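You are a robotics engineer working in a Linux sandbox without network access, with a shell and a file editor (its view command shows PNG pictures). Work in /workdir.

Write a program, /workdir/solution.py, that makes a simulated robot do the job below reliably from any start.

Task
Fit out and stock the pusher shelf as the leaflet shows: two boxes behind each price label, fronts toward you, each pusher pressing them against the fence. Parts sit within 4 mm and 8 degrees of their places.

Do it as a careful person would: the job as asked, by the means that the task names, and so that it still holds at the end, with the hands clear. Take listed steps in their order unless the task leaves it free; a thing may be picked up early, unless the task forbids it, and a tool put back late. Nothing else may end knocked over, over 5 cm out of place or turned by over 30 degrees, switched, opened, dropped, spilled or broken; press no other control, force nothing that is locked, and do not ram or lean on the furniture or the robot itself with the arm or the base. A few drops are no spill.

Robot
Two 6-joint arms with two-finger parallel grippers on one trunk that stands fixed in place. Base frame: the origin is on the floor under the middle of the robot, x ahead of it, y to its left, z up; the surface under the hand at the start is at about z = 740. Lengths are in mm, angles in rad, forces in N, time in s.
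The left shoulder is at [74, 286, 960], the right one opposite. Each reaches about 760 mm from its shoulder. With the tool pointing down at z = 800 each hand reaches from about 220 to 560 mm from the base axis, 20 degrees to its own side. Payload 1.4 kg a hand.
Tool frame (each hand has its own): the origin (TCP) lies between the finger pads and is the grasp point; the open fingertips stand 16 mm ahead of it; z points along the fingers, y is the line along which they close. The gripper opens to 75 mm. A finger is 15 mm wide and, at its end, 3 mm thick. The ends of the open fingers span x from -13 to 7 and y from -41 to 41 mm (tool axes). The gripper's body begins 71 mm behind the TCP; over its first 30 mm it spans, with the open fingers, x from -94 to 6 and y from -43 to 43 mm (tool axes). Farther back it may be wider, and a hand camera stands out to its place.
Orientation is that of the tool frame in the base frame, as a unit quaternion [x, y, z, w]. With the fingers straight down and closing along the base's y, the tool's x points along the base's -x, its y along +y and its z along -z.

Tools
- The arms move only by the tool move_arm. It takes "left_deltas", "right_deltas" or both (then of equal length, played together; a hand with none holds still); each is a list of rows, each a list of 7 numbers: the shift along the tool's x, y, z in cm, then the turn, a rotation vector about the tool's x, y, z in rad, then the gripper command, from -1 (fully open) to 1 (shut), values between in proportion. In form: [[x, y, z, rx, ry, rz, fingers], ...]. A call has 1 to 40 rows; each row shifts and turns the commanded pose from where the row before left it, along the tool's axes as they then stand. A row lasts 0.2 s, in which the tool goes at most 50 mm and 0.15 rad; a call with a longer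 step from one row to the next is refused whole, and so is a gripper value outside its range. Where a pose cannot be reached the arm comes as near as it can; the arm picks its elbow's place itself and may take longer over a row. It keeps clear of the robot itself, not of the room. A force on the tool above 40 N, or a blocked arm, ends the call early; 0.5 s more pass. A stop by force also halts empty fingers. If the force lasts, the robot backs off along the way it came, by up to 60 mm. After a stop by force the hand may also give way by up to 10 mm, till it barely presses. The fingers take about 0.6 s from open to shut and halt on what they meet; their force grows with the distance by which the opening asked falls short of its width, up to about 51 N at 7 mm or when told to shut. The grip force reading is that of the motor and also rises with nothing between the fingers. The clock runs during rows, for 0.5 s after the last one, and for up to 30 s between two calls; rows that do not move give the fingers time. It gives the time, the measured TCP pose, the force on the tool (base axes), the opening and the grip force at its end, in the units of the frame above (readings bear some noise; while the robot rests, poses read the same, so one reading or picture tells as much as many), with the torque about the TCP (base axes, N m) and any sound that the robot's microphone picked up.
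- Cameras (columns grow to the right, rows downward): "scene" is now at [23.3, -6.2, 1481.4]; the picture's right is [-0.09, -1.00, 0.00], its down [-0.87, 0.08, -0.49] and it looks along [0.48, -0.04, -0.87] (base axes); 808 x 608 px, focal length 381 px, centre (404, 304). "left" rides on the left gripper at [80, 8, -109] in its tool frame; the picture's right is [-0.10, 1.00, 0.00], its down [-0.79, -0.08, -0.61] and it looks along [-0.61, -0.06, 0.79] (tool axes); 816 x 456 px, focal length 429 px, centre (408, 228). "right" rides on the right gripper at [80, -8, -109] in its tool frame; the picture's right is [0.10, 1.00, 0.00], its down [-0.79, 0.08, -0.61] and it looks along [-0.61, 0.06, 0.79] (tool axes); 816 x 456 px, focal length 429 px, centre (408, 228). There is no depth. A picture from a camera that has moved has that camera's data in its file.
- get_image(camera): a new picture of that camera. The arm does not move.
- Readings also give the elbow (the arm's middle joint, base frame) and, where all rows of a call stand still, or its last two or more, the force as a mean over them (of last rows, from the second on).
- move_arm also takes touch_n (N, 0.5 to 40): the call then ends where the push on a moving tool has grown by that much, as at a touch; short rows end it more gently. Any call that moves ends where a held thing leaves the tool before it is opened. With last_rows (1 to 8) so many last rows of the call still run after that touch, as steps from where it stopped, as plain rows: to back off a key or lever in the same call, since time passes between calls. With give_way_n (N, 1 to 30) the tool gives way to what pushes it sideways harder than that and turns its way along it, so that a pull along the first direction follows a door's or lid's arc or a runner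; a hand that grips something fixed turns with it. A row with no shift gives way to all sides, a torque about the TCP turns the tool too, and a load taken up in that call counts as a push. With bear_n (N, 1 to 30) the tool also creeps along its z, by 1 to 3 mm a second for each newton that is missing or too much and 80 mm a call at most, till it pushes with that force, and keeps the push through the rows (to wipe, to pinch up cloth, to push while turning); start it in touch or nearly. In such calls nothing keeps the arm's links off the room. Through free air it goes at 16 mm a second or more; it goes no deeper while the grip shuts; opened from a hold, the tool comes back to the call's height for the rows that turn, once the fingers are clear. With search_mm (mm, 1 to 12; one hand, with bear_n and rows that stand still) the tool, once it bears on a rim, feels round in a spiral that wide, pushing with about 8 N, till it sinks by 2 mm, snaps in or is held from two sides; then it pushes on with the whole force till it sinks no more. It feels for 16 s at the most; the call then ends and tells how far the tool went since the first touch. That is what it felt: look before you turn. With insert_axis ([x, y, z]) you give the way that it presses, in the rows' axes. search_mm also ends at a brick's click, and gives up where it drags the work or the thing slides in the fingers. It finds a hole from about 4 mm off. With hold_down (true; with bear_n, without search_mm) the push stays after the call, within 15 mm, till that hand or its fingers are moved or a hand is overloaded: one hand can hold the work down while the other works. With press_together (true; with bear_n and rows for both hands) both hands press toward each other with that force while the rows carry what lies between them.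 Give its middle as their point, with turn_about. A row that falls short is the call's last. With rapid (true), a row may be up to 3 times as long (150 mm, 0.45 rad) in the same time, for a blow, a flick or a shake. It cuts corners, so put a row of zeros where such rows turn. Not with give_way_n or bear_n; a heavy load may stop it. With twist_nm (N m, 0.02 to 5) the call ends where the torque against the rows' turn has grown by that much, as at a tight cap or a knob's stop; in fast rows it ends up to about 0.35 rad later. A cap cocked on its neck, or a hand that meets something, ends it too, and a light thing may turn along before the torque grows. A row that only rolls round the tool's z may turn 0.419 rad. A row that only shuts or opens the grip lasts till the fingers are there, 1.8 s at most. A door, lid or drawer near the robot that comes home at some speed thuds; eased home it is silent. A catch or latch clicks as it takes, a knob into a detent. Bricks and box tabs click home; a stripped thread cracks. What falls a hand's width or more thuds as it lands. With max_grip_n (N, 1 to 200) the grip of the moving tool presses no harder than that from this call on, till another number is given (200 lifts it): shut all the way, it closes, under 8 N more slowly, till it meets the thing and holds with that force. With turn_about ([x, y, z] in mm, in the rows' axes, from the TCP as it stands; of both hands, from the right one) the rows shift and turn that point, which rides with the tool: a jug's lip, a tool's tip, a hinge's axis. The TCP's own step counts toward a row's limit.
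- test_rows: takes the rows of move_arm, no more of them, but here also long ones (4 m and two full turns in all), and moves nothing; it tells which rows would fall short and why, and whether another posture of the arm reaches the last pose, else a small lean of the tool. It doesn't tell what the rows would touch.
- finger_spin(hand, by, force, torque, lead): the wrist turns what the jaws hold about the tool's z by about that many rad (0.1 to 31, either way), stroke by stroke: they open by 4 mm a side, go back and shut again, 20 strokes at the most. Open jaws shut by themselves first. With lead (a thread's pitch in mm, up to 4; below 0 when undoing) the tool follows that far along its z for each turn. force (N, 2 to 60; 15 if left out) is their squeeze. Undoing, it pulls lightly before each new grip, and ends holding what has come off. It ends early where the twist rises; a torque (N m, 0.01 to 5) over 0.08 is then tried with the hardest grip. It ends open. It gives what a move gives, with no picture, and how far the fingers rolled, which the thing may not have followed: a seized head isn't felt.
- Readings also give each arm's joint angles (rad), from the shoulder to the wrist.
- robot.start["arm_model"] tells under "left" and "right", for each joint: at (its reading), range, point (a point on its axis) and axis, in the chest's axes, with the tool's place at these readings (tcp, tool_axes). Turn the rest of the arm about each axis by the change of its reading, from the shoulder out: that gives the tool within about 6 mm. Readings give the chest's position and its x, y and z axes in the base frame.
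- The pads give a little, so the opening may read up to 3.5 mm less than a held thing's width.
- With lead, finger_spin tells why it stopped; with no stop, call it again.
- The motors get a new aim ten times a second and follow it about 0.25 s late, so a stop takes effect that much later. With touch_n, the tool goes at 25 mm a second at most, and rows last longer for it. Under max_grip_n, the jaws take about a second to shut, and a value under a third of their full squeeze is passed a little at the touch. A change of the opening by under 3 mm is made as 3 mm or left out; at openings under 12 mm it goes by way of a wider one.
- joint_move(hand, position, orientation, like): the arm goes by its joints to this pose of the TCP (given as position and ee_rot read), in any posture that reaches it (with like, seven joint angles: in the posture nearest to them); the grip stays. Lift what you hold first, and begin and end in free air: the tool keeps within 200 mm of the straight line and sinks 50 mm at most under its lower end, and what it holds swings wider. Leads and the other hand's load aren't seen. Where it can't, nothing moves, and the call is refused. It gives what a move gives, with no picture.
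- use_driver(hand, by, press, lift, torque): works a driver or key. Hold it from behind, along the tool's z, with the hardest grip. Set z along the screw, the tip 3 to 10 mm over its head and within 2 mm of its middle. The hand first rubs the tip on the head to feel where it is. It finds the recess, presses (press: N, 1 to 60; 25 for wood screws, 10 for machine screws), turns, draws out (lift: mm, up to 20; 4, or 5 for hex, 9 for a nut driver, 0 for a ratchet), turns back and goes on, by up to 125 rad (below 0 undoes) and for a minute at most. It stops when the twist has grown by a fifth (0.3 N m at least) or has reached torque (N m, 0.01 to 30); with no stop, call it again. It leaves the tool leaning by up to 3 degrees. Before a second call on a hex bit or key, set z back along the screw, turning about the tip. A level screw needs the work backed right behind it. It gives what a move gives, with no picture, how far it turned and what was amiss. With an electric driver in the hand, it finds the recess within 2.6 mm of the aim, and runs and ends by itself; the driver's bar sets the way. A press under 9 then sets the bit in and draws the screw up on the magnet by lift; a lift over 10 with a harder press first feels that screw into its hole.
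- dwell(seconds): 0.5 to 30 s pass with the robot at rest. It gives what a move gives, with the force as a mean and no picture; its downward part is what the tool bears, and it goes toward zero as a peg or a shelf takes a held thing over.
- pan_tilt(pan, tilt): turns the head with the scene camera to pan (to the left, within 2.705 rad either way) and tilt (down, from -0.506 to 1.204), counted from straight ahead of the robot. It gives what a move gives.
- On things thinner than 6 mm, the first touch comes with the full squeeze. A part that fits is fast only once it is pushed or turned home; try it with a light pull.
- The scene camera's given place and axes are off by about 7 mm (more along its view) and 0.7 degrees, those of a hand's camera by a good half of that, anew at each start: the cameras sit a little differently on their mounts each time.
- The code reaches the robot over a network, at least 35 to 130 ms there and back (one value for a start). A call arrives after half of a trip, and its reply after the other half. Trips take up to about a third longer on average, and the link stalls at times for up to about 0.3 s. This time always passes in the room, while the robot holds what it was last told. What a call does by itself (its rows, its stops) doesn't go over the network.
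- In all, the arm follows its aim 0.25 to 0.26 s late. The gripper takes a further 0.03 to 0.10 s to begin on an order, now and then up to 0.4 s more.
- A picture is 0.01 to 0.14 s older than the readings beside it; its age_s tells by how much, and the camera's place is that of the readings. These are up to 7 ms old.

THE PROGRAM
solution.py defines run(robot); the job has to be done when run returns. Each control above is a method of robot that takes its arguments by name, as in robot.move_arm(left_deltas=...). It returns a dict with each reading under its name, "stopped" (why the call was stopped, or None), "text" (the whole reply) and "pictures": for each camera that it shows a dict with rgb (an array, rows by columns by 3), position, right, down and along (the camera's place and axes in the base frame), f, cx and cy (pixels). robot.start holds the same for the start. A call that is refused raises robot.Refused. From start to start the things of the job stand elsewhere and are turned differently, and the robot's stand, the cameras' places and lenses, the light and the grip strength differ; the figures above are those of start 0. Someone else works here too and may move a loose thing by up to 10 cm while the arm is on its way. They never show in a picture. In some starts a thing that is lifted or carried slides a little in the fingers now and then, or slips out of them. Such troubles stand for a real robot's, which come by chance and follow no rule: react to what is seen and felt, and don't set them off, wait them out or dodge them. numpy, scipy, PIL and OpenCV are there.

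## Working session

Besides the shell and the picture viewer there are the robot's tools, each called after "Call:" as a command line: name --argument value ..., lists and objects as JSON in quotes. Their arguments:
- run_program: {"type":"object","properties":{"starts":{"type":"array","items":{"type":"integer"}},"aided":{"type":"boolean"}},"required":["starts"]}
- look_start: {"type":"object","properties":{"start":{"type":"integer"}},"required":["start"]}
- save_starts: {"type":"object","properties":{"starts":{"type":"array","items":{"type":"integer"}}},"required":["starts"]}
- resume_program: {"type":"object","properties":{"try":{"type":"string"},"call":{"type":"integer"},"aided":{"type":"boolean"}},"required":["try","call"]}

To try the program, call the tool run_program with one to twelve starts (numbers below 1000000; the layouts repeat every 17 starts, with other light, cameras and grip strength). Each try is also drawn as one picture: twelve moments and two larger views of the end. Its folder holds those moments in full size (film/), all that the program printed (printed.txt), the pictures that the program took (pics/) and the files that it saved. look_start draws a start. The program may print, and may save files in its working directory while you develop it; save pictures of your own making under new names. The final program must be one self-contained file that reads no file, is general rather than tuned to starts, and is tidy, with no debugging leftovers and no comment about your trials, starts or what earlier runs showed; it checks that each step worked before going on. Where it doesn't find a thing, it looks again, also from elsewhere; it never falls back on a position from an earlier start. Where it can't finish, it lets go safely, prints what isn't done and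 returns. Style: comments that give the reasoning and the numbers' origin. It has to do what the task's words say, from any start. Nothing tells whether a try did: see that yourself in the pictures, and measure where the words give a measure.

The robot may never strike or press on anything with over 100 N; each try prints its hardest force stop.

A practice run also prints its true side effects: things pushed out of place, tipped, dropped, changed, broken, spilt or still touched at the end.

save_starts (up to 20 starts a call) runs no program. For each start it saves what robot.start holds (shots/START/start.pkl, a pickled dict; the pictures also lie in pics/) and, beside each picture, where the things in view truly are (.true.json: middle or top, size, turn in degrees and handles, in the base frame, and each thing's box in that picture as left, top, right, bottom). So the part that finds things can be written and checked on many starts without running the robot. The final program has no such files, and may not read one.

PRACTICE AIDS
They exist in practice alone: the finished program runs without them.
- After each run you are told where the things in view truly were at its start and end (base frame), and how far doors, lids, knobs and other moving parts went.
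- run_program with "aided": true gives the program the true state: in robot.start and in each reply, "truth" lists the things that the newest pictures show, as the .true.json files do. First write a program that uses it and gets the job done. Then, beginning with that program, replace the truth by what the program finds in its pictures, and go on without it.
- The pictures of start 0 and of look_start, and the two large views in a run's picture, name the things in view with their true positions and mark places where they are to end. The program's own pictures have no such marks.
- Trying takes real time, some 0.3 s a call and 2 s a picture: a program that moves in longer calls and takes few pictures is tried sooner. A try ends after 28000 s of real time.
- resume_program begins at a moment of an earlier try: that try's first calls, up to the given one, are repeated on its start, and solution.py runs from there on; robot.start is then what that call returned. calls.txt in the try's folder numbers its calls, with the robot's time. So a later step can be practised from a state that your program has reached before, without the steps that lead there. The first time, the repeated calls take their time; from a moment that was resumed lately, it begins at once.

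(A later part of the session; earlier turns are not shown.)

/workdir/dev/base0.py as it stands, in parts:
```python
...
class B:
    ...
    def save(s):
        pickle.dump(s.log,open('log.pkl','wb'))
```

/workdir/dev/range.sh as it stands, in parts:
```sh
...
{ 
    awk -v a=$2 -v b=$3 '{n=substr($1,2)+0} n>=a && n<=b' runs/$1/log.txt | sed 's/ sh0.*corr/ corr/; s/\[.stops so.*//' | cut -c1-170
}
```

```bash
cd /workdir; grep -n "note(\|show(\|tw(" src/*.py | cut -c1-170; cat dev/dbg.py dev/log.py; ls runs/024_start78 | head -30; ls runs/024_start78/o06[6-9]*
```

```text
src/d_arm.py:141:        note("   bias", "opening", self.opening)
src/d_arm.py:148:        note("   slide", tw(seen @ inv(self.likeness.grip))[[0, 2, 4]], moved, likeness)
src/d_arm.py:231:            note("   RESTING", np.abs(self.read - before).max())
src/f_finding.py:193:    note("   seating", np.array([r[0] for r in results]))
src/f_finding.py:268:            note("   found", kind, rating, thing in earlier)
src/g_job.py:183:                    note("   NOT THERE", thing.kind, show(thing.T))
src/g_job.py:209:                note("   fingers", arm.find_fingers())
src/g_job.py:230:        note("   at grip", tw(inv(arm.T) @ T), arm.room(T))
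src/g_job.py:294:            note("peck", along, aside, entry.ends().ravel())
src/g_job.py:307:            note("slid", entry.ends().ravel())
src/g_job.py:314:        note("down", entry.ends().ravel())
src/g_job.py:319:                note("pushed", entry.ends().ravel())
src/g_job.py:341:            note("peck", off - 8, 0, entry.ends().ravel())
src/g_job.py:346:                note("levelled", entry.ends().ravel())
src/g_job.py:361:        note("down", entry.ends().ravel())
src/g_job.py:380:        note("leg", arm.name, kind, show(thing.T), show(grip.T), grip.slant, "goal" if stop in goals else "relay", show(stop.T))
src/g_job.py:396:                note("placed", view.found[thing], tw(inv(stop.end) @ thing.T))
src/g_job.py:422:            note("shove", arm.name, tw(inv(pose(mark[:3, 3])) @ pose(arm.T[:3, 3]))[:3], arm.force)
src/g_job.py:468:            note("released", match, count, rival)
src/g_job.py:561:                note("STEP", name)


# ================================================================== development aids
import pickle, time
from PIL import Image
np.set_printoptions(precision=2, suppress=True, linewidth=200)
KINDS = {"shelf divider": "divider", "front fence": "fence", "price strip": "strip", "rose soap box": "rose",
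         "tea soap box": "tea", "plaster box": "plaster"}

def overlay(view, used, things=None, k=2, flip=False, hidden=False):
    rgb = view.rgb.copy()
    if hidden:
        rgb[view.hidden] //= 2
    im = cv2.resize(rgb, None, fx=k, fy=k, interpolation=cv2.INTER_CUBIC)
    for t in used:
        uv = view.edges(t, things or used, 4)[2]
        for u, v in uv:
            cv2.circle(im, (int(round(((u + .5) * k - .5) * 16)), int(round(((v + .5) * k - .5) * 16))), 10, (255, 0, 0), -1, cv2.LINE_AA, 4)
    return im[::-1, ::-1].copy() if flip else im

def true_things(truth):
    out = []
    for t in truth:
        if t["name"] in KINDS:
            kind = KINDS[t["name"]]
            yaw = (t["yaw"] + (90 if kind == "divider" else 0)) * DEG
            out.append(Thing(kind, standing(*t["centre"][:2], yaw, t["foot_top_z"][0])))
    return out

def true_shelf(truth):
    for t in truth:
        for name, y in zip(("left pusher", "middle pusher", "right pusher"), (100, -26, -126)):
            if t["name"] == name:
                return standing(t["centre"][0] - t["now"], t["centre"][1] - y, 0)

def show(T):
    return np.r_[T[:3, 3], Rotation.from_matrix(T[:3, :3]).as_euler("xyz", degrees=True)].round(1)

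def tw(T):
    v = untwist(T)
    return np.r_[v[:3], v[3:] / DEG].round(2)


def true_leaflet(truth, shelf):
    for t in truth:
        if t["name"] == "leaflet":
            return Thing("leaflet", standing(*t["centre"][:2], t["yaw"] * DEG))
    return Thing("leaflet", shelf.T @ standing(315, 0, -np.pi / 2, 0))

# ---- logging for practice runs
LOG = open("log.txt", "w", buffering=1)
LOOKS = open("looks.pkl", "wb")
def note(*a):
    if a[0] == "   bias": SPY.bias_pic = SPY.pics
    if a[0] == "   found" and a[2] > 0.5: return
    print(f"[{SPY.calls} {SPY.clock:.0f}]", *[np.round(x, 2) if isinstance(x, (float, np.ndarray)) else x for x in a], file=LOG)

class Spy:
    """Counts calls and keeps the last truth."""
    def __init__(s, robot):
        s.robot, s.start, s.Refused = robot, robot.start, robot.Refused
        s.pics = s.bias_pic = 0
        s.calls, s.clock, s.truth, s.frame = 0, 0, robot.start.get("truth"), None
    def __getattr__(s, name):
        def call(**k):
            r = getattr(s.robot, name)(**k)
            s.calls += 1; s.clock = r.get("clock", s.clock)
            if name == "get_image": s.truth = r.get("truth"); s.pics += 1
            said = [l for l in r["text"].split("\n") if l and not l.startswith(("left_", "right_", "chest", "head", "clock", "left joints", "right joints", "stops so far"))]
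            if name != "get_image" and (said or r["stopped"]): note("   SAID", r["stopped"], said)
            return r
        return call

def true_of(thing, beyond=0):
    c = [t for t in SPY.truth or [] if KINDS.get(t["name"]) == thing.kind]
    if not c: return None
    T = SPY.frame @ thing.T
    mid = put(T, (thing.shape.low + thing.shape.high) / 2)
    t = min(c, key=lambda t: np.linalg.norm(np.array(t["centre"]) - mid))
    yaw = t["yaw"] + (90 if thing.kind == "divider" else 0) - yaw_of(T) / DEG
    yaw = (yaw + 180) % 360 - 180 if thing.kind in PRINTED and thing.inspected else (yaw + 90) % 180 - 90
    tilt = np.degrees(np.arccos(min(1, T[2, 2]))); d = (np.array(t['centre']) - mid) @ T[:3, :3]
    if max(np.abs(d).max(), abs(yaw)) < beyond: return None
    return f"true-est {d.round(1)} dyaw {yaw:.1f} tilt {t['tilt']} (est {tilt:.0f})"

def keep(view, world, flip):
    Image.fromarray(overlay(view, world.things, k=1, flip=flip)).save(f"o{SPY.calls:04d}.jpg", quality=88)

_sight = Worker.sight
def sight(self, arm, wanted=None, reach=9):
    x0 = arm.T
    w = self.world; before = [(t.kind, t.T, t.home, t.inspected) for t in w.things]; state = {k: v for k, v in arm.__dict__.items() if k not in ("robot", "held", "mishaps", "likeness")}
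    view = _sight(self, arm, wanted, reach)
    pickle.dump(dict(call=SPY.calls, pic=SPY.pics, before=before, after=[t.T for t in w.things], arm=state, T=view.T, C=view.C, truth=SPY.truth, frame=SPY.frame, reach=reach, bias_pic=SPY.bias_pic,
                     wanted=w.things.index(wanted) if wanted else None, held=w.things.index(arm.held) if arm.held else None), LOOKS); LOOKS.flush()
    t = wanted or arm.held
    note("  look", arm.name[0], " ".join(f"{k.kind[:2]}{m:.2f}/{c}" for k, (m, c) in view.found.items() if c > 15), "corr", tw(inv(x0) @ arm.T), true_of(t) if t else "", f"w={arm.opening}")
    keep(view, self.world, True)
    return view
Worker.sight = sight

_survey = Job.survey
def survey(self):
    view = _survey(self)
    w = self.world
    if SPY.truth:
        if SPY.frame is None:
            # rigid map from my world frame to the true one, from the parts
            A = np.array([t.T[:2, 3] for t in w.parts]); tr = true_things(SPY.truth)
            B = np.array([min((u for u in tr if u.kind == t.kind), key=lambda u: np.linalg.norm(u.T[:2, 3] - t.T[:2, 3])).T[:2, 3] for t in w.parts])
            a, b = A - A.mean(0), B - B.mean(0); yaw = np.arctan2((a[:, 0] * b[:, 1] - a[:, 1] * b[:, 0]).sum(), (a * b).sum())
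            S = shift(*B.mean(0)) @ turn(2, yaw) @ shift(*-A.mean(0)) @ w.shelf.T
            S = standing(round((S[0, 3] - 6) / 50) * 50 + 6, round(S[1, 3] / 50) * 50, 0)
            SPY.frame = S @ inv(w.shelf.T); note("shelf", show(w.shelf.T), show(S))
        for t in SPY.truth:
            if t.get("tilt", 0) > 3 and t["name"] != "leaflet": note("TILTED", t)
        for t in w.parts:
            s = true_of(t, 4)
            if s: note("  OFF", t.kind, t.home, s)
    note("survey: pushers", [round(w.travel(k), 1) for k in LANES], "missing", w.missing())
    keep(view, w, False)
    return view
Job.survey = survey

_run = run
def run(robot):
    global SPY
    SPY = Spy(robot); t0 = time.time()
    try:
        _run(SPY)
    finally:
        print("real", round(time.time() - t0), "cpu", round(time.process_time()), "calls", SPY.calls)

_work_note = note
def dump(job, name):
    w = job.world
    d = dict(arms=[{k: v for k, v in a.__dict__.items() if k not in ("robot", "held", "mishaps", "likeness")} for a in job.arms],
             shelf=w.shelf.T, leaflet=w.leaflet.T, pushers={k: p.T for k, p in w.pushers.items()}, ground=w.ground,
             parts=[(t.kind, t.T, t.home, t.inspected) for t in w.parts], frame=SPY.frame)
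    pickle.dump(d, open(name, "wb"))
_survey2 = Job.survey
def survey2(self):
    view = _survey2(self)
    dump(self, f"s{SPY.calls:04d}.pkl")
    return view
Job.survey = survey2
calls.txt
film
film.png
log.txt
looks.pkl
o0006.jpg
o0012.jpg
o0016.jpg
o0019.jpg
o0022.jpg
o0025.jpg
o0032.jpg
o0036.jpg
o0040.jpg
o0043.jpg
o0047.jpg
o0050.jpg
o0053.jpg
o0056.jpg
o0060.jpg
o0064.jpg
o0067.jpg
o0070.jpg
o0075.jpg
o0078.jpg
o0081.jpg
o0084.jpg
o0088.jpg
o0091.jpg
o0095.jpg
runs/024_start78/o0663.jpg
runs/024_start78/o0666.jpg
runs/024_start78/o0681.jpg
runs/024_start78/o0684.jpg
runs/024_start78/o0687.jpg
runs/024_start78/o0691.jpg
runs/024_start78/o0695.jpg
runs/024_start78/o0698.jpg
```

```bash
cd /workdir; cat src/c_vision.py
```

```text
# ------------------------------------------------------------------ matching edges in pictures

def sample(image, uv):
    """An image's values at an array of pixel places."""
    flat = uv.reshape(-1, 2).astype(np.float32)
    grid = np.resize(flat, (len(flat) // 1024 + 1, 1024, 2))    # remap limits its map's sides
    found = cv2.remap(image, grid, None, cv2.INTER_CUBIC, borderMode=cv2.BORDER_REPLICATE)
    return found.reshape(-1, image.shape[2])[:len(flat)].reshape(uv.shape[:-1] + image.shape[2:])


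class View:
    """A picture, its camera's pose T with covariance C, and a mask of what the robot hides."""

    def __init__(self, picture):
        self.rgb = picture["rgb"]
        self.image = cv2.GaussianBlur(self.rgb.astype(np.float32), (0, 0), 0.6)
        self.f, self.centre = picture["f"], np.array([picture["cx"], picture["cy"]]) - 0.5
        u, _, v = np.linalg.svd(np.array([picture[k] for k in ("right", "down", "along")]).T)
        self.given = pose(picture["position"], u @ v)
        self.T, self.C = self.given, spread(6, 0.6)
        self.size = np.array(self.rgb.shape[1::-1])
        self.hidden = np.zeros(self.rgb.shape[:2], bool)

    def halved(self):
        half = copy.copy(self)
        half.image = cv2.resize(self.image, None, fx=0.5, fy=0.5, interpolation=cv2.INTER_AREA)
        half.f, half.centre, half.size = self.f / 2, self.centre / 2 - 0.25, self.size // 2
        half.hidden = self.hidden[::2, ::2].copy()
        return half

    def pixels(self, points):
        P = put(inv(self.T), points)
        return self.centre + self.f * P[..., :2] / np.maximum(P[..., 2:], 1)

    def rays(self, uv):
        return np.c_[(uv - self.centre) / self.f, np.ones(len(uv))] @ self.T[:3, :3].T

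    def on_level(self, uv, z):
        rays = self.rays(uv)
        return self.T[:3, 3] + rays * ((z - self.T[2, 3]) / np.minimum(rays[:, 2:], -1e-3))

    def shows(self, uv):
        ok = (uv > 4).all(-1) & (uv < self.size - 5).all(-1)
        ok[ok] = ~self.hidden[uv[ok][:, 1].astype(int), uv[ok][:, 0].astype(int)]
        return ok

    def cover(self, solids, margin=0):
        """Mask of the pixels that convex solids (corners in base axes) cover."""
        mask = np.zeros(self.hidden.shape, np.uint8)
        for corners in solids:
            P = put(inv(self.T), corners)
            front, back = P[P[:, 2] >= 8], P[P[:, 2] < 8]
            if len(front):
                share = (front[:, None, 2:] - 8) / (front[:, None, 2:] - back[:, 2:])
                P = np.vstack([front, (front[:, None] + share * (back - front[:, None])).reshape(-1, 3)])
                uv = self.centre + self.f * P[:, :2] / P[:, 2:]
                cv2.fillConvexPoly(mask, cv2.convexHull(uv.round().astype(np.int32)), 1)
        return cv2.dilate(mask, np.ones((2 * margin + 1,) * 2)) > 0

    def cast(self, uv, things):
        """Depth, surface normal and surface number of what each pixel shows."""
        rays = self.rays(uv)
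        depth, normal, surface = np.full(len(uv), 1e5), np.zeros((len(uv), 3)), np.full(len(uv), -1)
        for k, thing in enumerate(things):
            R = thing.T[:3, :3]
            d, face = thing.shape.hit((self.T[:3, 3] - thing.T[:3, 3]) @ R, rays @ R)
            m = d < depth
            depth[m], normal[m] = d[m], thing.shape.planes[face[m], :3] @ R.T
            surface[m] = 2 * k + thing.shape.tint[face[m]]
        return depth, normal, surface

    def edges(self, thing, things, gap=6):
        """Points on the visible edges of a thing: edge number, place in the thing's axes,
        pixel, and the edge's normal in the picture (pointing outward on the outline)."""
        A, B = (thing.shape.corners[thing.shape.edges[:, k]] for k in (0, 1))
        M = inv(self.T) @ thing.T
        scale = self.f / np.maximum(put(M, (A + B) / 2)[:, 2], 100)
        count = np.clip(np.linalg.norm(B - A, axis=1) * scale / gap + 0.5, 0, 200).astype(int)
        edge = np.repeat(np.arange(len(count)), count)
        share = (np.arange(len(edge)) - np.repeat(np.cumsum(count) - count, count) + 0.5) / count[edge]
        X = A[edge] + (B - A)[edge] * share[:, None]
        P, along = put(M, X), (B - A)[edge] @ M[:3, :3].T
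        z = np.maximum(P[:, 2:], 1)
        uv = self.centre + self.f * P[:, :2] / z
        tangent = along[:, :2] - P[:, :2] / z * along[:, 2:]
        length = np.linalg.norm(tangent, axis=1, keepdims=True) + 1e-9
        n = tangent[:, ::-1] * [-1, 1] / length
        ok = (z[:, 0] > 30) & self.shows(uv) & ((length * self.f / z)[:, 0] > 4)
        edge, X, z, uv, n = edge[ok], X[ok], z[ok, 0], uv[ok], n[ok]
        # An edge shows where the rays just beside it meet different surfaces, one of them at it.
        (d1, n1, s1), (d2, n2, s2) = (self.cast(uv + k * n, things) for k in (-0.03, 0.03))
        ok = np.abs(np.minimum(d1, d2) - z) < 0.6 + 0.002 * z
        ok &= (s1 != s2) | ((n1 * n2).sum(1) < 0.95) | (np.abs(d1 - d2) > 4)
        n = n * np.where(d1 > d2, -1, 1)[:, None]
        twins = np.unique(np.c_[uv[ok] / 2, 2 * n[ok] ** 2].round(), axis=0, return_index=True)[1]
        ok = np.nonzero(ok)[0][np.sort(twins)]
        return edge[ok], X[ok], uv[ok], n[ok], np.abs(d1 - d2)[ok] > 1e4

    def steps(self, uv, n, reach):
        """Brightness steps along each normal: their offsets, and strengths from 0 to 1."""
        k = np.arange(-reach - 1.5, reach + 1.6, 0.5)
        line = uv[:, None] + k[:, None] * n[:, None]
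        beside = (n[:, ::-1] * [1, -1])[:, None]
        profile = sum(sample(self.image, line + a * beside) for a in (-3, -1.5, 0, 1.5, 3)) / 5
        # The root evens out light and shade; a change of hue counts more than one of brightness.
        root = 22 * np.sqrt(np.maximum(profile, 1))
        change = root[:, 2:] - root[:, :-2]
        slope = np.hypot(change.mean(2), 2.5 * change.std(2))
        a, b, c = slope[:, :-2], slope[:, 1:-1], slope[:, 2:]
        peak = (b > a) & (b >= c) & (b > 2)         # grain alone gives steps of about 1
        offset = k[2:-2] + 0.25 * peak * (a - c) / np.minimum(a - 2 * b + c, -1e-6)
        return offset, peak * b / (b + 5)

    def edge_field(self, blur):
        """Per pixel, the doubled direction of the brightness slope, saturating with its size."""
        root = np.sqrt(np.maximum(self.image, 0))
        gx, gy = (cv2.Sobel(root, cv2.CV_32F, *order) / 8 for order in ((1, 0), (0, 1)))
        xx, yy, xy = ((a * b).mean(2) for a, b in ((gx, gx), (gy, gy), (gx, gy)))
        field = np.dstack([xx - yy, 2 * xy]) / (xx + yy + 0.2 ** 2)[..., None]
        field[self.hidden] = 0
        return cv2.GaussianBlur(field, (0, 0), blur)


def doubled(n):
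    return np.stack([n[..., 0] ** 2 - n[..., 1] ** 2, 2 * n[..., 0] * n[..., 1]], -1)


def fit(view, used, things, widths=(4, 2.5, 1.5, 1, 0.7), outline_only=False, expected={}):
    """Move the camera and the loose things among `used`, as far as their covariances allow, until
    their edges lie on the picture's. Each round looks for steps within a narrower width (pixels).
    Updates poses and covariances; returns for each thing how well its edges match (0 to 1) and
    how many points of them show. `expected` holds poses to stay near, if not those to start from."""
    free = [view] + [t for t in used if t.C is not None]
    starts, size = [expected.get(b, b.T) for b in free], 6 * len(free)
    prior = np.zeros((size, size))
    for k, b in enumerate(free):
        prior[6 * k:6 * k + 6, 6 * k:6 * k + 6] = np.linalg.inv(b.C + spread(1e-3, 1e-4))
    for width in widths:
        parts = []
        for k, thing in enumerate(used):
            edge, X, uv, n, outline = view.edges(thing, things)
            if outline_only:
                edge, X, uv, n = edge[outline], X[outline], uv[outline], n[outline]
            M = inv(view.T) @ thing.T
            P = put(M, X)
            slope = view.f / P[:, 2:] * np.c_[n, -(n * P[:, :2]).sum(1) / P[:, 2]]
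            J = np.zeros((len(X), size))
            J[:, :6] = -np.c_[slope, np.cross(P, slope)]
            if thing.C is not None:
                at, own = 6 * free.index(thing), slope @ M[:3, :3]
                J[:, at:at + 6] = np.c_[own, np.cross(X, own)]
            # Points on one edge share their errors, so a long edge counts less than its points.
            trust = 1 / (2 + np.bincount(edge)[edge] / 10)
            parts.append((J, uv, n, trust, 2 * k + thing.shape.lengthwise[edge]))
        J, uv, n, trust, group = (np.concatenate(column) for column in zip(*parts))
        offset, strength = view.steps(uv, n, int(2 * width + 2))
        moved = np.concatenate([untwist(inv(T) @ b.T) for T, b in zip(starts, free)])
        x, each = np.zeros(size), np.arange(len(J))
        for _ in range(5):
            match = strength * np.exp(-0.5 * ((offset - (J @ x)[:, None]) / width) ** 2)
            best = match.argmax(1)
            weighted = J.T * (match[each, best] * trust / width ** 2)
            H = weighted @ J + prior
            x = np.linalg.solve(H, weighted @ offset[each, best] - prior @ moved)
        for k, b in enumerate(free):
            b.T = b.T @ twist(x[6 * k:6 * k + 6])
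    C = np.linalg.inv(H)
    for k, b in enumerate(free):
        b.C = C[6 * k:6 * k + 6, 6 * k:6 * k + 6]
    # A thing that lies off along its length still matches on its long edges, so they and the
    # others are rated apart. A group of very few points takes the rating of all.
    sums, counts = (np.bincount(group, w, 2 * len(used)).reshape(-1, 2) for w in (match[each, best], None))
    mean = sums.sum(1) / np.maximum(counts.sum(1), 1)
    return np.sqrt(((sums + 3 * mean[:, None]) / (counts + 3)).prod(1)), counts.sum(1)


def aim_camera(view, used, things, reach, rolls, tries=5):
    """Fit a camera whose pose is too uncertain for `fit` alone: slide the expected edges over the
    picture by up to `reach` pixels at several rolls, and refine the best few places."""
    found = [view.edges(t, things, 12) for t in used]
    X = np.vstack([put(t.T, f[1]) for t, f in zip(used, found)])
    direction = doubled(np.vstack([f[3] for f in found]))
    if len(X) < 10:
        return 0.0
    T0, C0, pad = view.T, view.C, reach + 80
    field = np.pad(view.edge_field(2.5), ((pad, pad), (pad, pad), (0, 0)))
    depth, places = np.median(put(inv(T0), X)[:, 2]), []
    for roll in rolls:
        view.T = T0 @ turn(2, roll * DEG)
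        at = view.pixels(X).round().astype(int).clip(-70, view.size + 70) + pad
        score = sum(field[v - reach:v + reach + 1:3, u - reach:u + reach + 1:3] @ d
                    for (u, v), d in zip(at, direction)).astype(np.float32)
        for j, i in np.argwhere(score == cv2.dilate(score, np.ones((3, 3)))):
            du, dv = (3 * i - reach) / view.f, (3 * j - reach) / view.f
            # The camera is off both in place and in direction; let each explain a part.
            step = np.r_[-0.3 * depth * du, -0.3 * depth * dv, 0, 0.65 * dv, -0.65 * du, 0]
            places.append((score[j, i], view.T @ twist(step)))
    results = []
    for _, T in sorted(places, key=lambda p: -p[0])[:tries]:
        view.T, view.C = T, C0
        match, counts = fit(view, used, things, (5, 3, 2, 1.2, 0.7))
        results.append((match @ counts / max(counts.sum(), len(X)), view.T))
    match, view.T = max(results, key=lambda r: r[0])
    view.C = C0
    return match


def locate(view, thing, things, mm, degrees, tries=3):
    """Find a thing near its pose, within so many mm and degrees on the level: score a grid of
    poses, and fit the best few. The camera stays. Returns the match and the number of points."""
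    T0, camera = thing.T, (view.T, view.C)
    _, X, _, n, _ = view.edges(thing, things, 8)
    if len(X) < 8:
        return 0.0, 0
    pixel = np.median(put(inv(view.T) @ T0, X)[:, 2]) / view.f
    step = max(2 * pixel, mm / 9)
    shifts = np.arange(-mm, mm + 0.1, step)
    angles = np.linspace(-degrees, degrees, 2 * int(degrees * DEG * thing.shape.high[0] / step) + 3) * DEG
    grid = np.meshgrid(shifts, shifts, angles, indexing="ij")
    poses = pose(T0[:3, 3]) @ standing(*grid, 0) @ pose(R=T0[:3, :3])
    uv = view.pixels(put_all(poses, X))
    u, v = np.moveaxis(uv.round().astype(int).clip(0, view.size - 1), -1, 0)
    score = (view.edge_field(0.6 * step / pixel)[v, u] * doubled(n)).sum(-1).mean(-1)
    score -= 0.02 * (grid[0] ** 2 + grid[1] ** 2) / mm ** 2
    peaks = np.flatnonzero(score == maximum_filter(score, 3))
    results = []
    for k in peaks[np.argsort(-score.flat[peaks])[:tries]]:
        thing.T, thing.C = poses.reshape(-1, 4, 4)[k], spread((mm / 2, mm / 2, 0), (0, 0, degrees / 2))
        view.T, view.C = camera
        match, counts = fit(view, [thing], things, (2.5, 1.5, 1, 0.7), expected={thing: T0})
        results.append((match[0] * min(1, counts[0] * 6 / (len(X) * 8)), counts[0], thing.T))
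    view.T, view.C = camera
    match, count, thing.T = max(results, key=lambda r: r[0])
    return match, count


class Likeness:
    """How a thing looks in the fingers as it is taken, to follow it if it slides. It is seen almost
    edge on and printed lines run close to its edges, which would mislead a fit of its shape.
    All poses are in the tool's axes."""

    BLURS = (4, 2, 0.8)
    FREEDOM = np.array([10, 0.5, 10, 0.5 * DEG, 10 * DEG, 0.5 * DEG])     # the pads leave it three ways to go

    def __init__(self, view, seat, shape, grip, opening):
        self.view, self.grip = view, grip
        view.T = seat
        view.hidden = view.cover(hand_solids(opening)[6:8], 4)
        grown = [put(grip, solid + 0.7 * np.sign(solid - solid.mean(0))) for solid in shape.solids]
        uv = 2.0 * np.random.default_rng(0).permutation(np.indices(view.size // 2).T.reshape(-1, 2))
        depth, _, surface = view.cast(uv, [Thing("held", pose(), shape=Shape(s)) for s in (grown, finger_solids(opening))])
        on = np.flatnonzero((surface == 0) & view.shows(uv))[:3000]
        self.points = seat[:3, 3] + view.rays(uv[on]) * depth[on, None]
        self.fields = self.fields_of(view)

    def fields_of(self, view):
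        view.hidden = self.view.hidden
        return [view.edge_field(blur) for blur in self.BLURS]

    def seen(self, field, slides, count=None):
        """For each slide, the field at the thing's points, as one vector of unit length."""
        values = sample(field, self.view.pixels(put_all(slides, self.points[:count]))).reshape(len(slides), -1)
        return values / (np.linalg.norm(values, axis=1, keepdims=True) + 1e-6)

    def polish(self, fields, slide):
        """Gauss-Newton steps toward the likest slide near this one. Returns its likeness and it."""
        u, nudges, pull = untwist(slide) / self.FREEDOM, np.tile([0.02, 0.2], 3), 0.06 ** 2
        for old, new in zip(self.fields[1:], fields[1:]):
            wanted = self.seen(old, pose()[None])[0]
            for _ in range(6):
                trials = u + np.vstack([np.zeros(6), np.diag(nudges), -np.diag(nudges)])
                values = self.seen(new, np.array([twist(v * self.FREEDOM) for v in trials]))
                J = (values[1:7] - values[7:]) / (2 * nudges[:, None])
                u = u + np.linalg.solve(J @ J.T + pull * np.eye(6), 1.3 * J @ (wanted - values[0]) - pull * u)
        return values[0] @ wanted - pull / 2 * u @ u, twist(u * self.FREEDOM)

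    def follow(self, view):
        """How alike the thing looks in a later picture (0 to 1), and its pose there."""
        fields, grid = self.fields_of(copy.copy(view)), np.mgrid[-12:13:2, -8:21:2, -44:45:2]
        slides = (shift(grid[0], 0, grid[1]) @ turn(1, grid[2] * DEG)).reshape(-1, 4, 4)
        score = self.seen(fields[0], slides, 400) @ self.seen(self.fields[0], pose()[None], 400)[0]
        score = score.reshape(grid.shape[1:]) - 0.001 * np.linalg.norm(grid, axis=0)
        peaks = np.flatnonzero(score == maximum_filter(score, 3))
        starts = [pose(), *slides[peaks[np.argsort(-score.flat[peaks])[:2]]]]
        likeness, slide = max((self.polish(fields, start) for start in starts), key=lambda r: r[0])
        return likeness, twist(untwist(slide) * [1, 0, 1, 0, 1, 0]) @ self.grip
```

```bash
cd /workdir; cat runs/024_start79/printed.txt; grep -n "STEP front plaster" runs/024_start79/log.txt | head; awk '/STEP front plaster/{f=1} /STEP front rose/{f=0} f' runs/024_start79/log.txt | grep -v RESTING | sed 's/ sh0.*corr/ corr/; s/\[.stops so.*//' | cut -c1-170 | head -90
```

```text
front plaster box: the plaster has swung round in the fingers
front plaster box: the plaster has swung round in the fingers
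front plaster box: the plaster has swung round in the fingers
release the rose pusher: the boxes have not moved up to the fence
The shelf is fitted out and stocked.
real 2128 cpu 444 calls 1141
230:[564 943] STEP front plaster box
258:[621 1025] STEP front plaster box
285:[678 1107] STEP front plaster box
315:[740 1197] STEP front plaster box
325:[770 1243] STEP front plaster box
[564 943] STEP front plaster box
[564 943] leg left plaster [522.6 465.4 740.    0.    0.  -62.9] [  0.   0.  74. 180.  30. 180.] 0 goal [519.2 -67.3 764.8   8.    0.  -89.3]
[569 954]   look l corr [-0.12  0.17 -0.02 -0.07 -0.03 -0.13] true-est [-0.2 -1.2  0. ] dyaw 0.2 tilt 0 (est 0) w=65.8
[572 957]   look l corr [ 0.01  0.27 -0.43 -0.05  0.07 -0.  ] true-est [-2.8 -2.3  0. ] dyaw 0.0 tilt 0 (est 0) w=65.8
[579 964]    at grip [-0.04  0.79 -1.12 -0.27 -0.08  0.12] 0.53
[582 968]    bias opening 38.9
[594 985]    slide [-1.64 -0.93  5.34] 7.65 0.87
[594 985]   look l di0.46/53 fe0.28/26 st0.57/23 corr [ 0.29 -0.9  -0.26  0.12  0.02 -0.03] true-est [-8.6 -3.6  0.4] dyaw 0.5 tilt 9 (est 9) w=38.9
[599 991]    slide [-6.49 -2.86 19.66] 20.69 0.83
[599 991]   look l di0.67/20 fe0.41/29 corr [0. 0. 0. 0. 0. 0.] true-est [-6.6  1.  -0.8] dyaw 0.4 tilt 16 (est 16) w=38.9
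[608 1003]    slide [-6.56 -2.89 20.16] 0.72 0.82
[608 1003]   look l corr [-0.27 -0.19  0.18  0.03  0.09 -0.  ] true-est [-3.8 -1.  -2.1] dyaw 0.7 tilt 20 (est 20) w=38.9
[617 1018]   OFF tea front tea box true-est [-0.4  5.   0.3] dyaw 6.6 tilt 0 (est 2)
[617 1018] survey: pushers [np.float64(134.5), np.float64(134.5), np.float64(134.5)] missing []
[621 1025]   look l ro0.69/39 te0.52/99 pl0.68/60 pl0.61/109 corr [-0.63 -1.01 -0.1   0.09  0.03 -0.13] true-est [ 0.3 -1.1  0. ] dyaw 0.4 tilt 0 (est 0) w=47.9
[621 1025] STEP front plaster box
[621 1025] leg left plaster [513.4 487.4 740.    0.    0.  -62.7] [-12.   0.  74. 180.  30. 180.] 0 goal [519.2 -67.3 764.8   8.    0.  -89.3]
[625 1035]   look l corr [-0.24 -0.69  0.57 -0.02 -0.04  0.08] true-est [-0.3 -0.9  0. ] dyaw -0.2 tilt 0 (est 0) w=65.9
[629 1039]   look l corr [ 0.18  0.09 -0.15 -0.04  0.1   0.08] true-est [-3.  -2.4  0. ] dyaw 0.0 tilt 0 (est 0) w=65.9
[634 1044]    at grip [-0.3  -0.22  0.03 -0.08 -0.03  0.05] 0.44
[637 1049]    bias opening 38.9
[649 1066]    slide [-1.01 -0.54  2.46] 3.1 0.88
[649 1066]   look l corr [ 1.17 -0.39 -0.25  0.07  0.18  0.02] true-est [-8.7  0.7  1.8] dyaw 0.6 tilt 9 (est 9) w=38.9
[653 1070]    slide [-4.61  0.23 15.44] 15.66 0.79
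[653 1070]   look l corr [-0.77 -0.01 -0.26 -0.05 -0.08  0.06] true-est [-8.1  0.8  1.9] dyaw 0.4 tilt 12 (est 14) w=38.9
[662 1083]    slide [-5.85 -2.52 17.5 ] 5.11 0.83
[662 1083]   look l corr [ 0.08 -0.42  0.27 -0.02 -0.04 -0.09] true-est [-5.  -0.4 -1.8] dyaw 0.0 tilt 17 (est 17) w=38.9
[675 1102]   OFF tea front tea box true-est [0.4 5.  0.2] dyaw 6.6 tilt 0 (est 2)
[675 1102] survey: pushers [np.float64(134.5), np.float64(134.5), np.float64(134.5)] missing []
[678 1107]   look l ro0.74/23 te0.62/51 pl0.74/32 pl0.59/106 corr [-0.86 -0.6  -0.    0.03  0.03 -0.14] true-est [ 1.4 -0.6 -0. ] dyaw 0.3 tilt 0 (est 0) w=47.9
[678 1107] STEP front plaster box
[678 1107] leg left plaster [500.2 515.  740.    0.    0.  -61.6] [  0.   0.  74. 180.  30. 180.] 0 goal [519.2 -67.3 764.8   8.    0.  -89.3]
[683 1117]   look l corr [ 0.62 -0.57  0.54 -0.02 -0.03  0.07] true-est [-0.3 -1.2 -0. ] dyaw -0.1 tilt 0 (est 0) w=65.9
[687 1120]   look l corr [ 0.33  0.66 -0.58 -0.07  0.04  0.12] true-est [-2.4 -2.6  0. ] dyaw -0.1 tilt 0 (est 0) w=65.9
[694 1130]    at grip [-0.49 -0.46 -1.12 -0.07 -0.14 -0.19] 0.42
[697 1134]    bias opening 38.9
[709 1153]    slide [-3.86 -1.06 11.66] 16.18 0.79
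[709 1153]   look l di0.45/57 fe0.35/43 st0.46/24 corr [ 0.63 -1.18 -0.22  0.15  0.06 -0.1 ] true-est [-10.7  -4.5  -3.4] dyaw 0.5 tilt 14 (est 14) w=38.9
[714 1158]    slide [-4.   -1.19 12.12] 0.76 0.78
[714 1158]   look l di0.72/66 fe0.46/29 st0.72/28 corr [-0.32  0.46  0.   -0.07 -0.01  0.1 ] true-est [-6.5  2.8 -1.5] dyaw -0.1 tilt 8 (est 8) w=38.9
[719 1164]    slide [ 1.49  5.14 25.94] 23.76 0.46
[719 1164]   look l di0.70/28 te0.18/57 corr [0. 0. 0. 0. 0. 0.] true-est [-3.2  3.1  6.9] dyaw -2.2 tilt 16 (est 9) w=38.9
[727 1176]    slide [-3.94 -0.87 12.55] 22.63 0.78
[727 1176]   look l corr [-0.36 -0.49  0.54 -0.   -0.04 -0.03] true-est [-3.5 -0.6 -2.2] dyaw -0.1 tilt 11 (est 12) w=38.9
[736 1190]   OFF tea front tea box true-est [-0.8  3.2  0.2] dyaw 4.5 tilt 0 (est 2)
[736 1190] survey: pushers [np.float64(134.5), np.float64(134.5), np.float64(134.5)] missing []
[740 1197]   look l te0.59/37 pl0.60/109 corr [-0.13 -0.63 -0.13  0.1   0.1  -0.1 ] true-est [1.5 0.  0. ] dyaw 0.3 tilt 0 (est 0) w=47.9
[740 1197] STEP front plaster box
[740 1197] leg left plaster [352.5 481.9 740.    0.    0.  -60. ] [  0.   0.  74. 180.   0.  -0.] 0 relay [362.2   6.2 740.    0.    0.  135. ]
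[744 1204]   look l pl0.66/135 pl0.60/132 corr [ 0.56  0.23  0.23 -0.   -0.    0.09] true-est [2.7 1.  0. ] dyaw 0.3 tilt 0 (est 0) w=65.9
[747 1207]   look l pl0.66/170 pl0.48/101 corr [ 0.15  0.27  0.17 -0.    0.02 -0.01] true-est [ 3.1  0.  -0. ] dyaw 0.6 tilt 0 (est 0) w=65.9
[752 1212]    at grip [-0.27 -0.23 -0.37 -0.07  0.01 -0.14] 0.69
[755 1216]    bias opening 38.9
[761 1227]    slide [-0.06  0.09 -0.03] 0.14 0.89
[761 1227]   look l corr [-0.51  1.2  -0.23 -0.18 -0.04  0.05] true-est [-3.6 -2.5  1.3] dyaw -0.2 tilt 0 (est 0) w=38.9
[770 1243]   OFF tea front tea box true-est [-0.9  3.1 -0.3] dyaw 4.2 tilt 0 (est 2)
[770 1243] survey: pushers [np.float64(134.5), np.float64(134.5), np.float64(134.5)] missing []
[770 1243] STEP front plaster box
[770 1243] leg right plaster [365.9   4.3 740.    0.   -0.  135. ] [  0.   0.  74. 180. -10. 180.] 0 goal [506.9 -67.4 762.   -0.    0.  -89.3]
[774 1254]   look r corr [-0.44 -0.75 -0.83  0.08 -0.09 -0.01] true-est [ 0.2 -1.5  0. ] dyaw -0.6 tilt 0 (est 0) w=65.5
[777 1257]   look r corr [-0.23 -0.04 -0.15 -0.01 -0.05 -0.01] true-est [ 0.3 -1.4  0. ] dyaw -0.5 tilt 0 (est 0) w=65.5
[783 1263]    at grip [-0.27  0.41 -0.01 -0.05  0.08 -0.08] 0.53
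[786 1267]    bias opening 38.9
[798 1286]    slide [-0.14  0.12 -0.22] 0.49 0.91
[798 1286]   look r corr [-0.18  0.92  0.32 -0.03 -0.04  0.13] true-est [-0.8 -0.8  0.1] dyaw -0.1 tilt 1 (est 1) w=38.9
[803 1292]    slide [-0.03  0.02 -0.1 ] 0.17 0.9
[803 1292]   look r corr [ 0.01  0.4  -0.38 -0.01  0.05  0.03] true-est [-1.4 -1.5  0.6] dyaw -0.1 tilt 13 (est 13) w=38.9
[803 1292] peck -8 0 [-7.81  2.17 41.86 -6.11  2.07 56.78]
[808 1297]    slide [-0.04  0.03 -0.08] 0.16 0.9
[808 1297]   look r corr [-0.1   0.25 -0.11  0.03  0.    0.02] true-est [-1.8 -1.8  1. ] dyaw -0.2 tilt 0 (est 0) w=38.9
[808 1297] levelled [ 2.74 -0.8  39.97  2.74 -1.06 40.04]
[815 1307]    slide [-0.45  0.34 -0.66] 1.47 0.83
[815 1307]   look r corr [ 0.14  0.07 -0.04  0.04  0.01 -0.02] true-est [-2.1 -1.9  0.4] dyaw -0.1 tilt 0 (est 0) w=38.9
[815 1307] down [-0.95  1.54 -0.46 -0.95  1.45 -0.4 ]
[819 1312]   look r corr [ 0.03  0.01  0.15  0.04  0.01 -0.03] true-est [-0.9 -0.3  1. ] dyaw 0.1 tilt 0 (est 0) w=47.9
[819 1312] placed (np.float64(0.6376535580182139), np.int64(121)) [-2.14  0.43 -0.97 -0.34  0.08 -0.15]
[823 1318]   OFF tea front tea box true-est [-1.9  1.9 -0.4] dyaw 4.4 tilt 0 (est 2)
[823 1318] survey: pushers [np.float64(134.5), np.float64(134.5), np.float64(134.5)] missing []
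```

```bash
cd /workdir; grep -H "left the tool" runs/*/log.txt | cut -c1-100; python3 -c "
from PIL import Image
a=Image.open('runs/024_start78/o0681.jpg'); a.crop((150,100,700,520)).resize((1100,840)).save('/tmp/a.png')"
```

```text
runs/019_start21/log.txt:[239 396]    SAID stopped in row 4 (right hand): the held thing left the to
runs/022_start45/log.txt:[598 938]    SAID stopped in row 4 (left hand): the held thing left the too
runs/022_start54/log.txt:[1058 1529]    SAID stopped in row 5 (left hand): the held thing left the t
runs/023_start61/log.txt:[505 820]    SAID stopped in row 4 (left hand): the held thing left the too
runs/023_start71/log.txt:[489 748]    SAID stopped in row 7 (left hand): the held thing left the too
runs/023_start71/log.txt:[490 749]    SAID stopped in row 1 (left hand): the held thing left the too
runs/024_start78/log.txt:[405 668]    SAID stopped in row 5 (left hand): the held thing left the too
runs/024_start78/log.txt:[674 1040]    SAID stopped in row 16 (right hand): the held thing left the 
runs/024_start83/log.txt:[373 598]    SAID stopped in row 1 (left hand): the held thing left the too
runs/024_start84/log.txt:[626 983]    SAID stopped in row 1 (left hand): the held thing left the too
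runs/024_start85/log.txt:[355 597]    SAID stopped in row 1 (right hand): the held thing left the to
```

View /tmp/a.png

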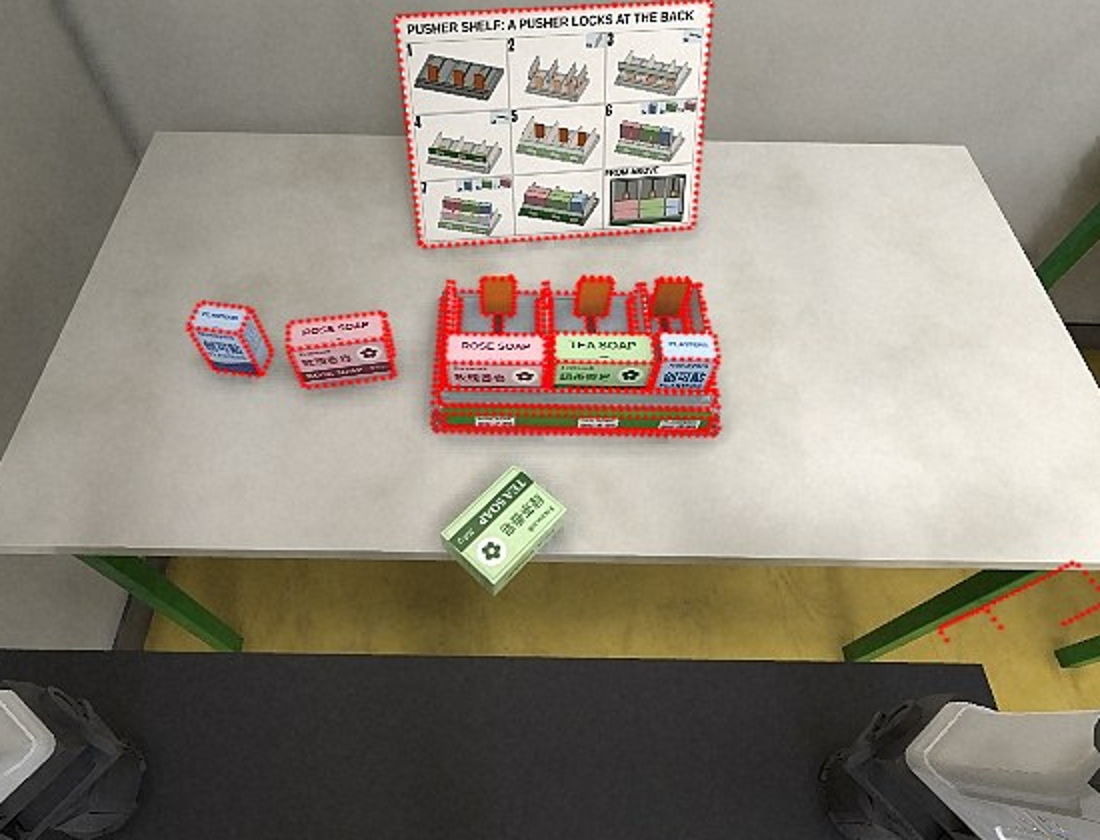

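```bash
cd /workdir; for r in 019_start21 022_start45 022_start54 023_start61 023_start71 024_start78 024_start83 024_start84 024_start85; do echo == $r; grep -n "left the tool" runs/$r/log.txt | cut -d: -f1 | while read n; do head -$n runs/$r/log.txt | grep "leg\|bias\|left the tool\|peck\|slid \|down" | tail -4 | cut -c1-130; done; done; sed -n 668,676p runs/024_start78/calls.txt; ls runs/024_start78 | grep -v "^o0\|^o1\|^s0\|^s1"
```

```text
== 019_start21
[216 356] down [ 2.44 -0.54 -1.15  2.52 -1.03  6.02]
[226 375] leg right strip [288.9   5.1 740.    0.    0.  -94.2] [-15.   0.  30. 180.  10.  -0.] 0 goal [415.9  -1.5 750.    0.   -
[238 394]    bias [-0.46 -0.01 -4.35 -0.    0.56 -0.02] opening 10.1
[239 396]    SAID stopped in row 4 (right hand): the held thing left the tool; the commanded pose is now the measured one ['stoppe
== 022_start45
[561 882] leg left rose [547.5 322.  740.    0.    0.  -96.6] [  0.   0.  66. 180.   0. 180.] 0 goal [510.1 153.  762.   -0.    0.
[583 917] leg left rose [ 363.5  316.6  740.    -0.     0.  -106.6] [  0.   0.  66. 180.   0.  -0.] 0 goal [510.1 153.  762.   -0.
[596 934]    bias opening 41.8
[598 938]    SAID stopped in row 4 (left hand): the held thing left the tool; the commanded pose is now the measured one ['stopped
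== 022_start54
[1012 1473] leg left rose [331.6 230.7 740.    0.   -0.  -94.9] [-15.   0.  66. 180. -20.  -0.] 0 goal [539.1  38.4 762.    0.    
[1028 1492]    bias opening 41.8
[1041 1506] peck -8 0 [-9.29 -0.56 40.11 -8.08 -0.2  56.95]
[1058 1529]    SAID stopped in row 5 (left hand): the held thing left the tool; the commanded pose is now the measured one ['stopp
== 023_start61
[472 772] down [ 0.01  1.87 -0.79  0.01  1.79 -0.74]
[479 782] leg left plaster [461.3 356.1 740.   -0.    0.  169.2] [  0.   0.  74. 180.  10.  -0.] 0 relay [359.1 -36.2 740.    0.  
[493 803]    bias opening 39.0
[505 820]    SAID stopped in row 4 (left hand): the held thing left the tool; the commanded pose is now the measured one ['stopped
== 023_start71
[463 706] down [-1.11  1.48 -1.78 -1.11  1.54 -1.26]
[470 718] leg left plaster [411.7 422.2 740.    0.    0.  -76. ] [  0.   0.  74. 180.   0.  -0.] 0 relay [ 303.5   16.5  740.     
[485 740]    bias opening 38.9
[489 748]    SAID stopped in row 7 (left hand): the held thing left the tool; the commanded pose is now the measured one ['stopped
[470 718] leg left plaster [411.7 422.2 740.    0.    0.  -76. ] [  0.   0.  74. 180.   0.  -0.] 0 relay [ 303.5   16.5  740.     
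[485 740]    bias opening 38.9
[489 748]    SAID stopped in row 7 (left hand): the held thing left the tool; the commanded pose is now the measured one ['stopped
[490 749]    SAID stopped in row 1 (left hand): the held thing left the tool; the commanded pose is now the measured one ['stopped
== 024_start78
[332 544] down [ 1.81 -0.17  2.09  1.8  -0.43 -0.18]
[386 639] leg left tea [480.2 195.4 740.    0.   -0.  -95.6] [  0.   0.  66. 180.   0. 180.] 0 relay [ 384.4   13.2  740.     0.  
[403 664]    bias opening 41.8
[405 668]    SAID stopped in row 5 (left hand): the held thing left the tool; the commanded pose is now the measured one ['stopped
[642 989]    bias opening 42.7
[659 1014] leg right tea [385.6 -70.  740.   -0.   -0.  112.3] [  0.   0.  66. 180. -10. 180.] 0 goal [ 599.1 -115.2  764.9    8. 
[672 1033]    bias opening 41.8
[674 1040]    SAID stopped in row 16 (right hand): the held thing left the tool; the commanded pose is now the measured one ['stop
== 024_start83
[341 548]    bias opening 10.3
[356 573] leg left strip [ 304.7 -123.3  740.     0.     0.   -67.2] [-15.   0.  30. 180.  10. 180.] 0 goal [360.7  60.7 750.   -0
[371 595]    bias opening 10.3
[373 598]    SAID stopped in row 1 (left hand): the held thing left the tool; the commanded pose is now the measured one ['stopped
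== 024_start84
[592 935] peck -8 0 [-8.92  0.04 42.3  -7.76 -0.28 58.8 ]
[603 948] down [ 0.25  2.03 -0.84  0.26  1.76 -1.15]
[611 960] leg left tea [728.3 295.  740.   -0.   -0.   86.1] [  0.    0.   85.2 180.   10.   -0. ] 35 relay [ 405.4  237.4  740.  
[626 983]    SAID stopped in row 1 (left hand): the held thing left the tool; the commanded pose is now the measured one ['stopped
== 024_start85
[327 554] down [ 1.87  1.23 -0.72  1.92 -0.02  4.99]
[337 571] leg right strip [ 317.9 -131.8  740.    -0.    -0.   -95.4] [-15.   0.  30. 180.  10.  -0.] 0 goal [419.4 -38.5 750.    
[353 594]    bias opening 10.3
[355 597]    SAID stopped in row 1 (right hand): the held thing left the tool; the commanded pose is now the measured one ['stoppe
668 1029.4 s move_arm
669 1030.2 s move_arm
670 1032.4 s move_arm
671 1033.4 s move_arm
672 1033.5 s get_image
673 1035.1 s move_arm
674 1039.9 s move_arm
675 1040.8 s move_arm
676 1042.0 s move_arm
calls.txt
film
film.png
log.txt
looks.pkl
pics
printed.txt
solution.py
```

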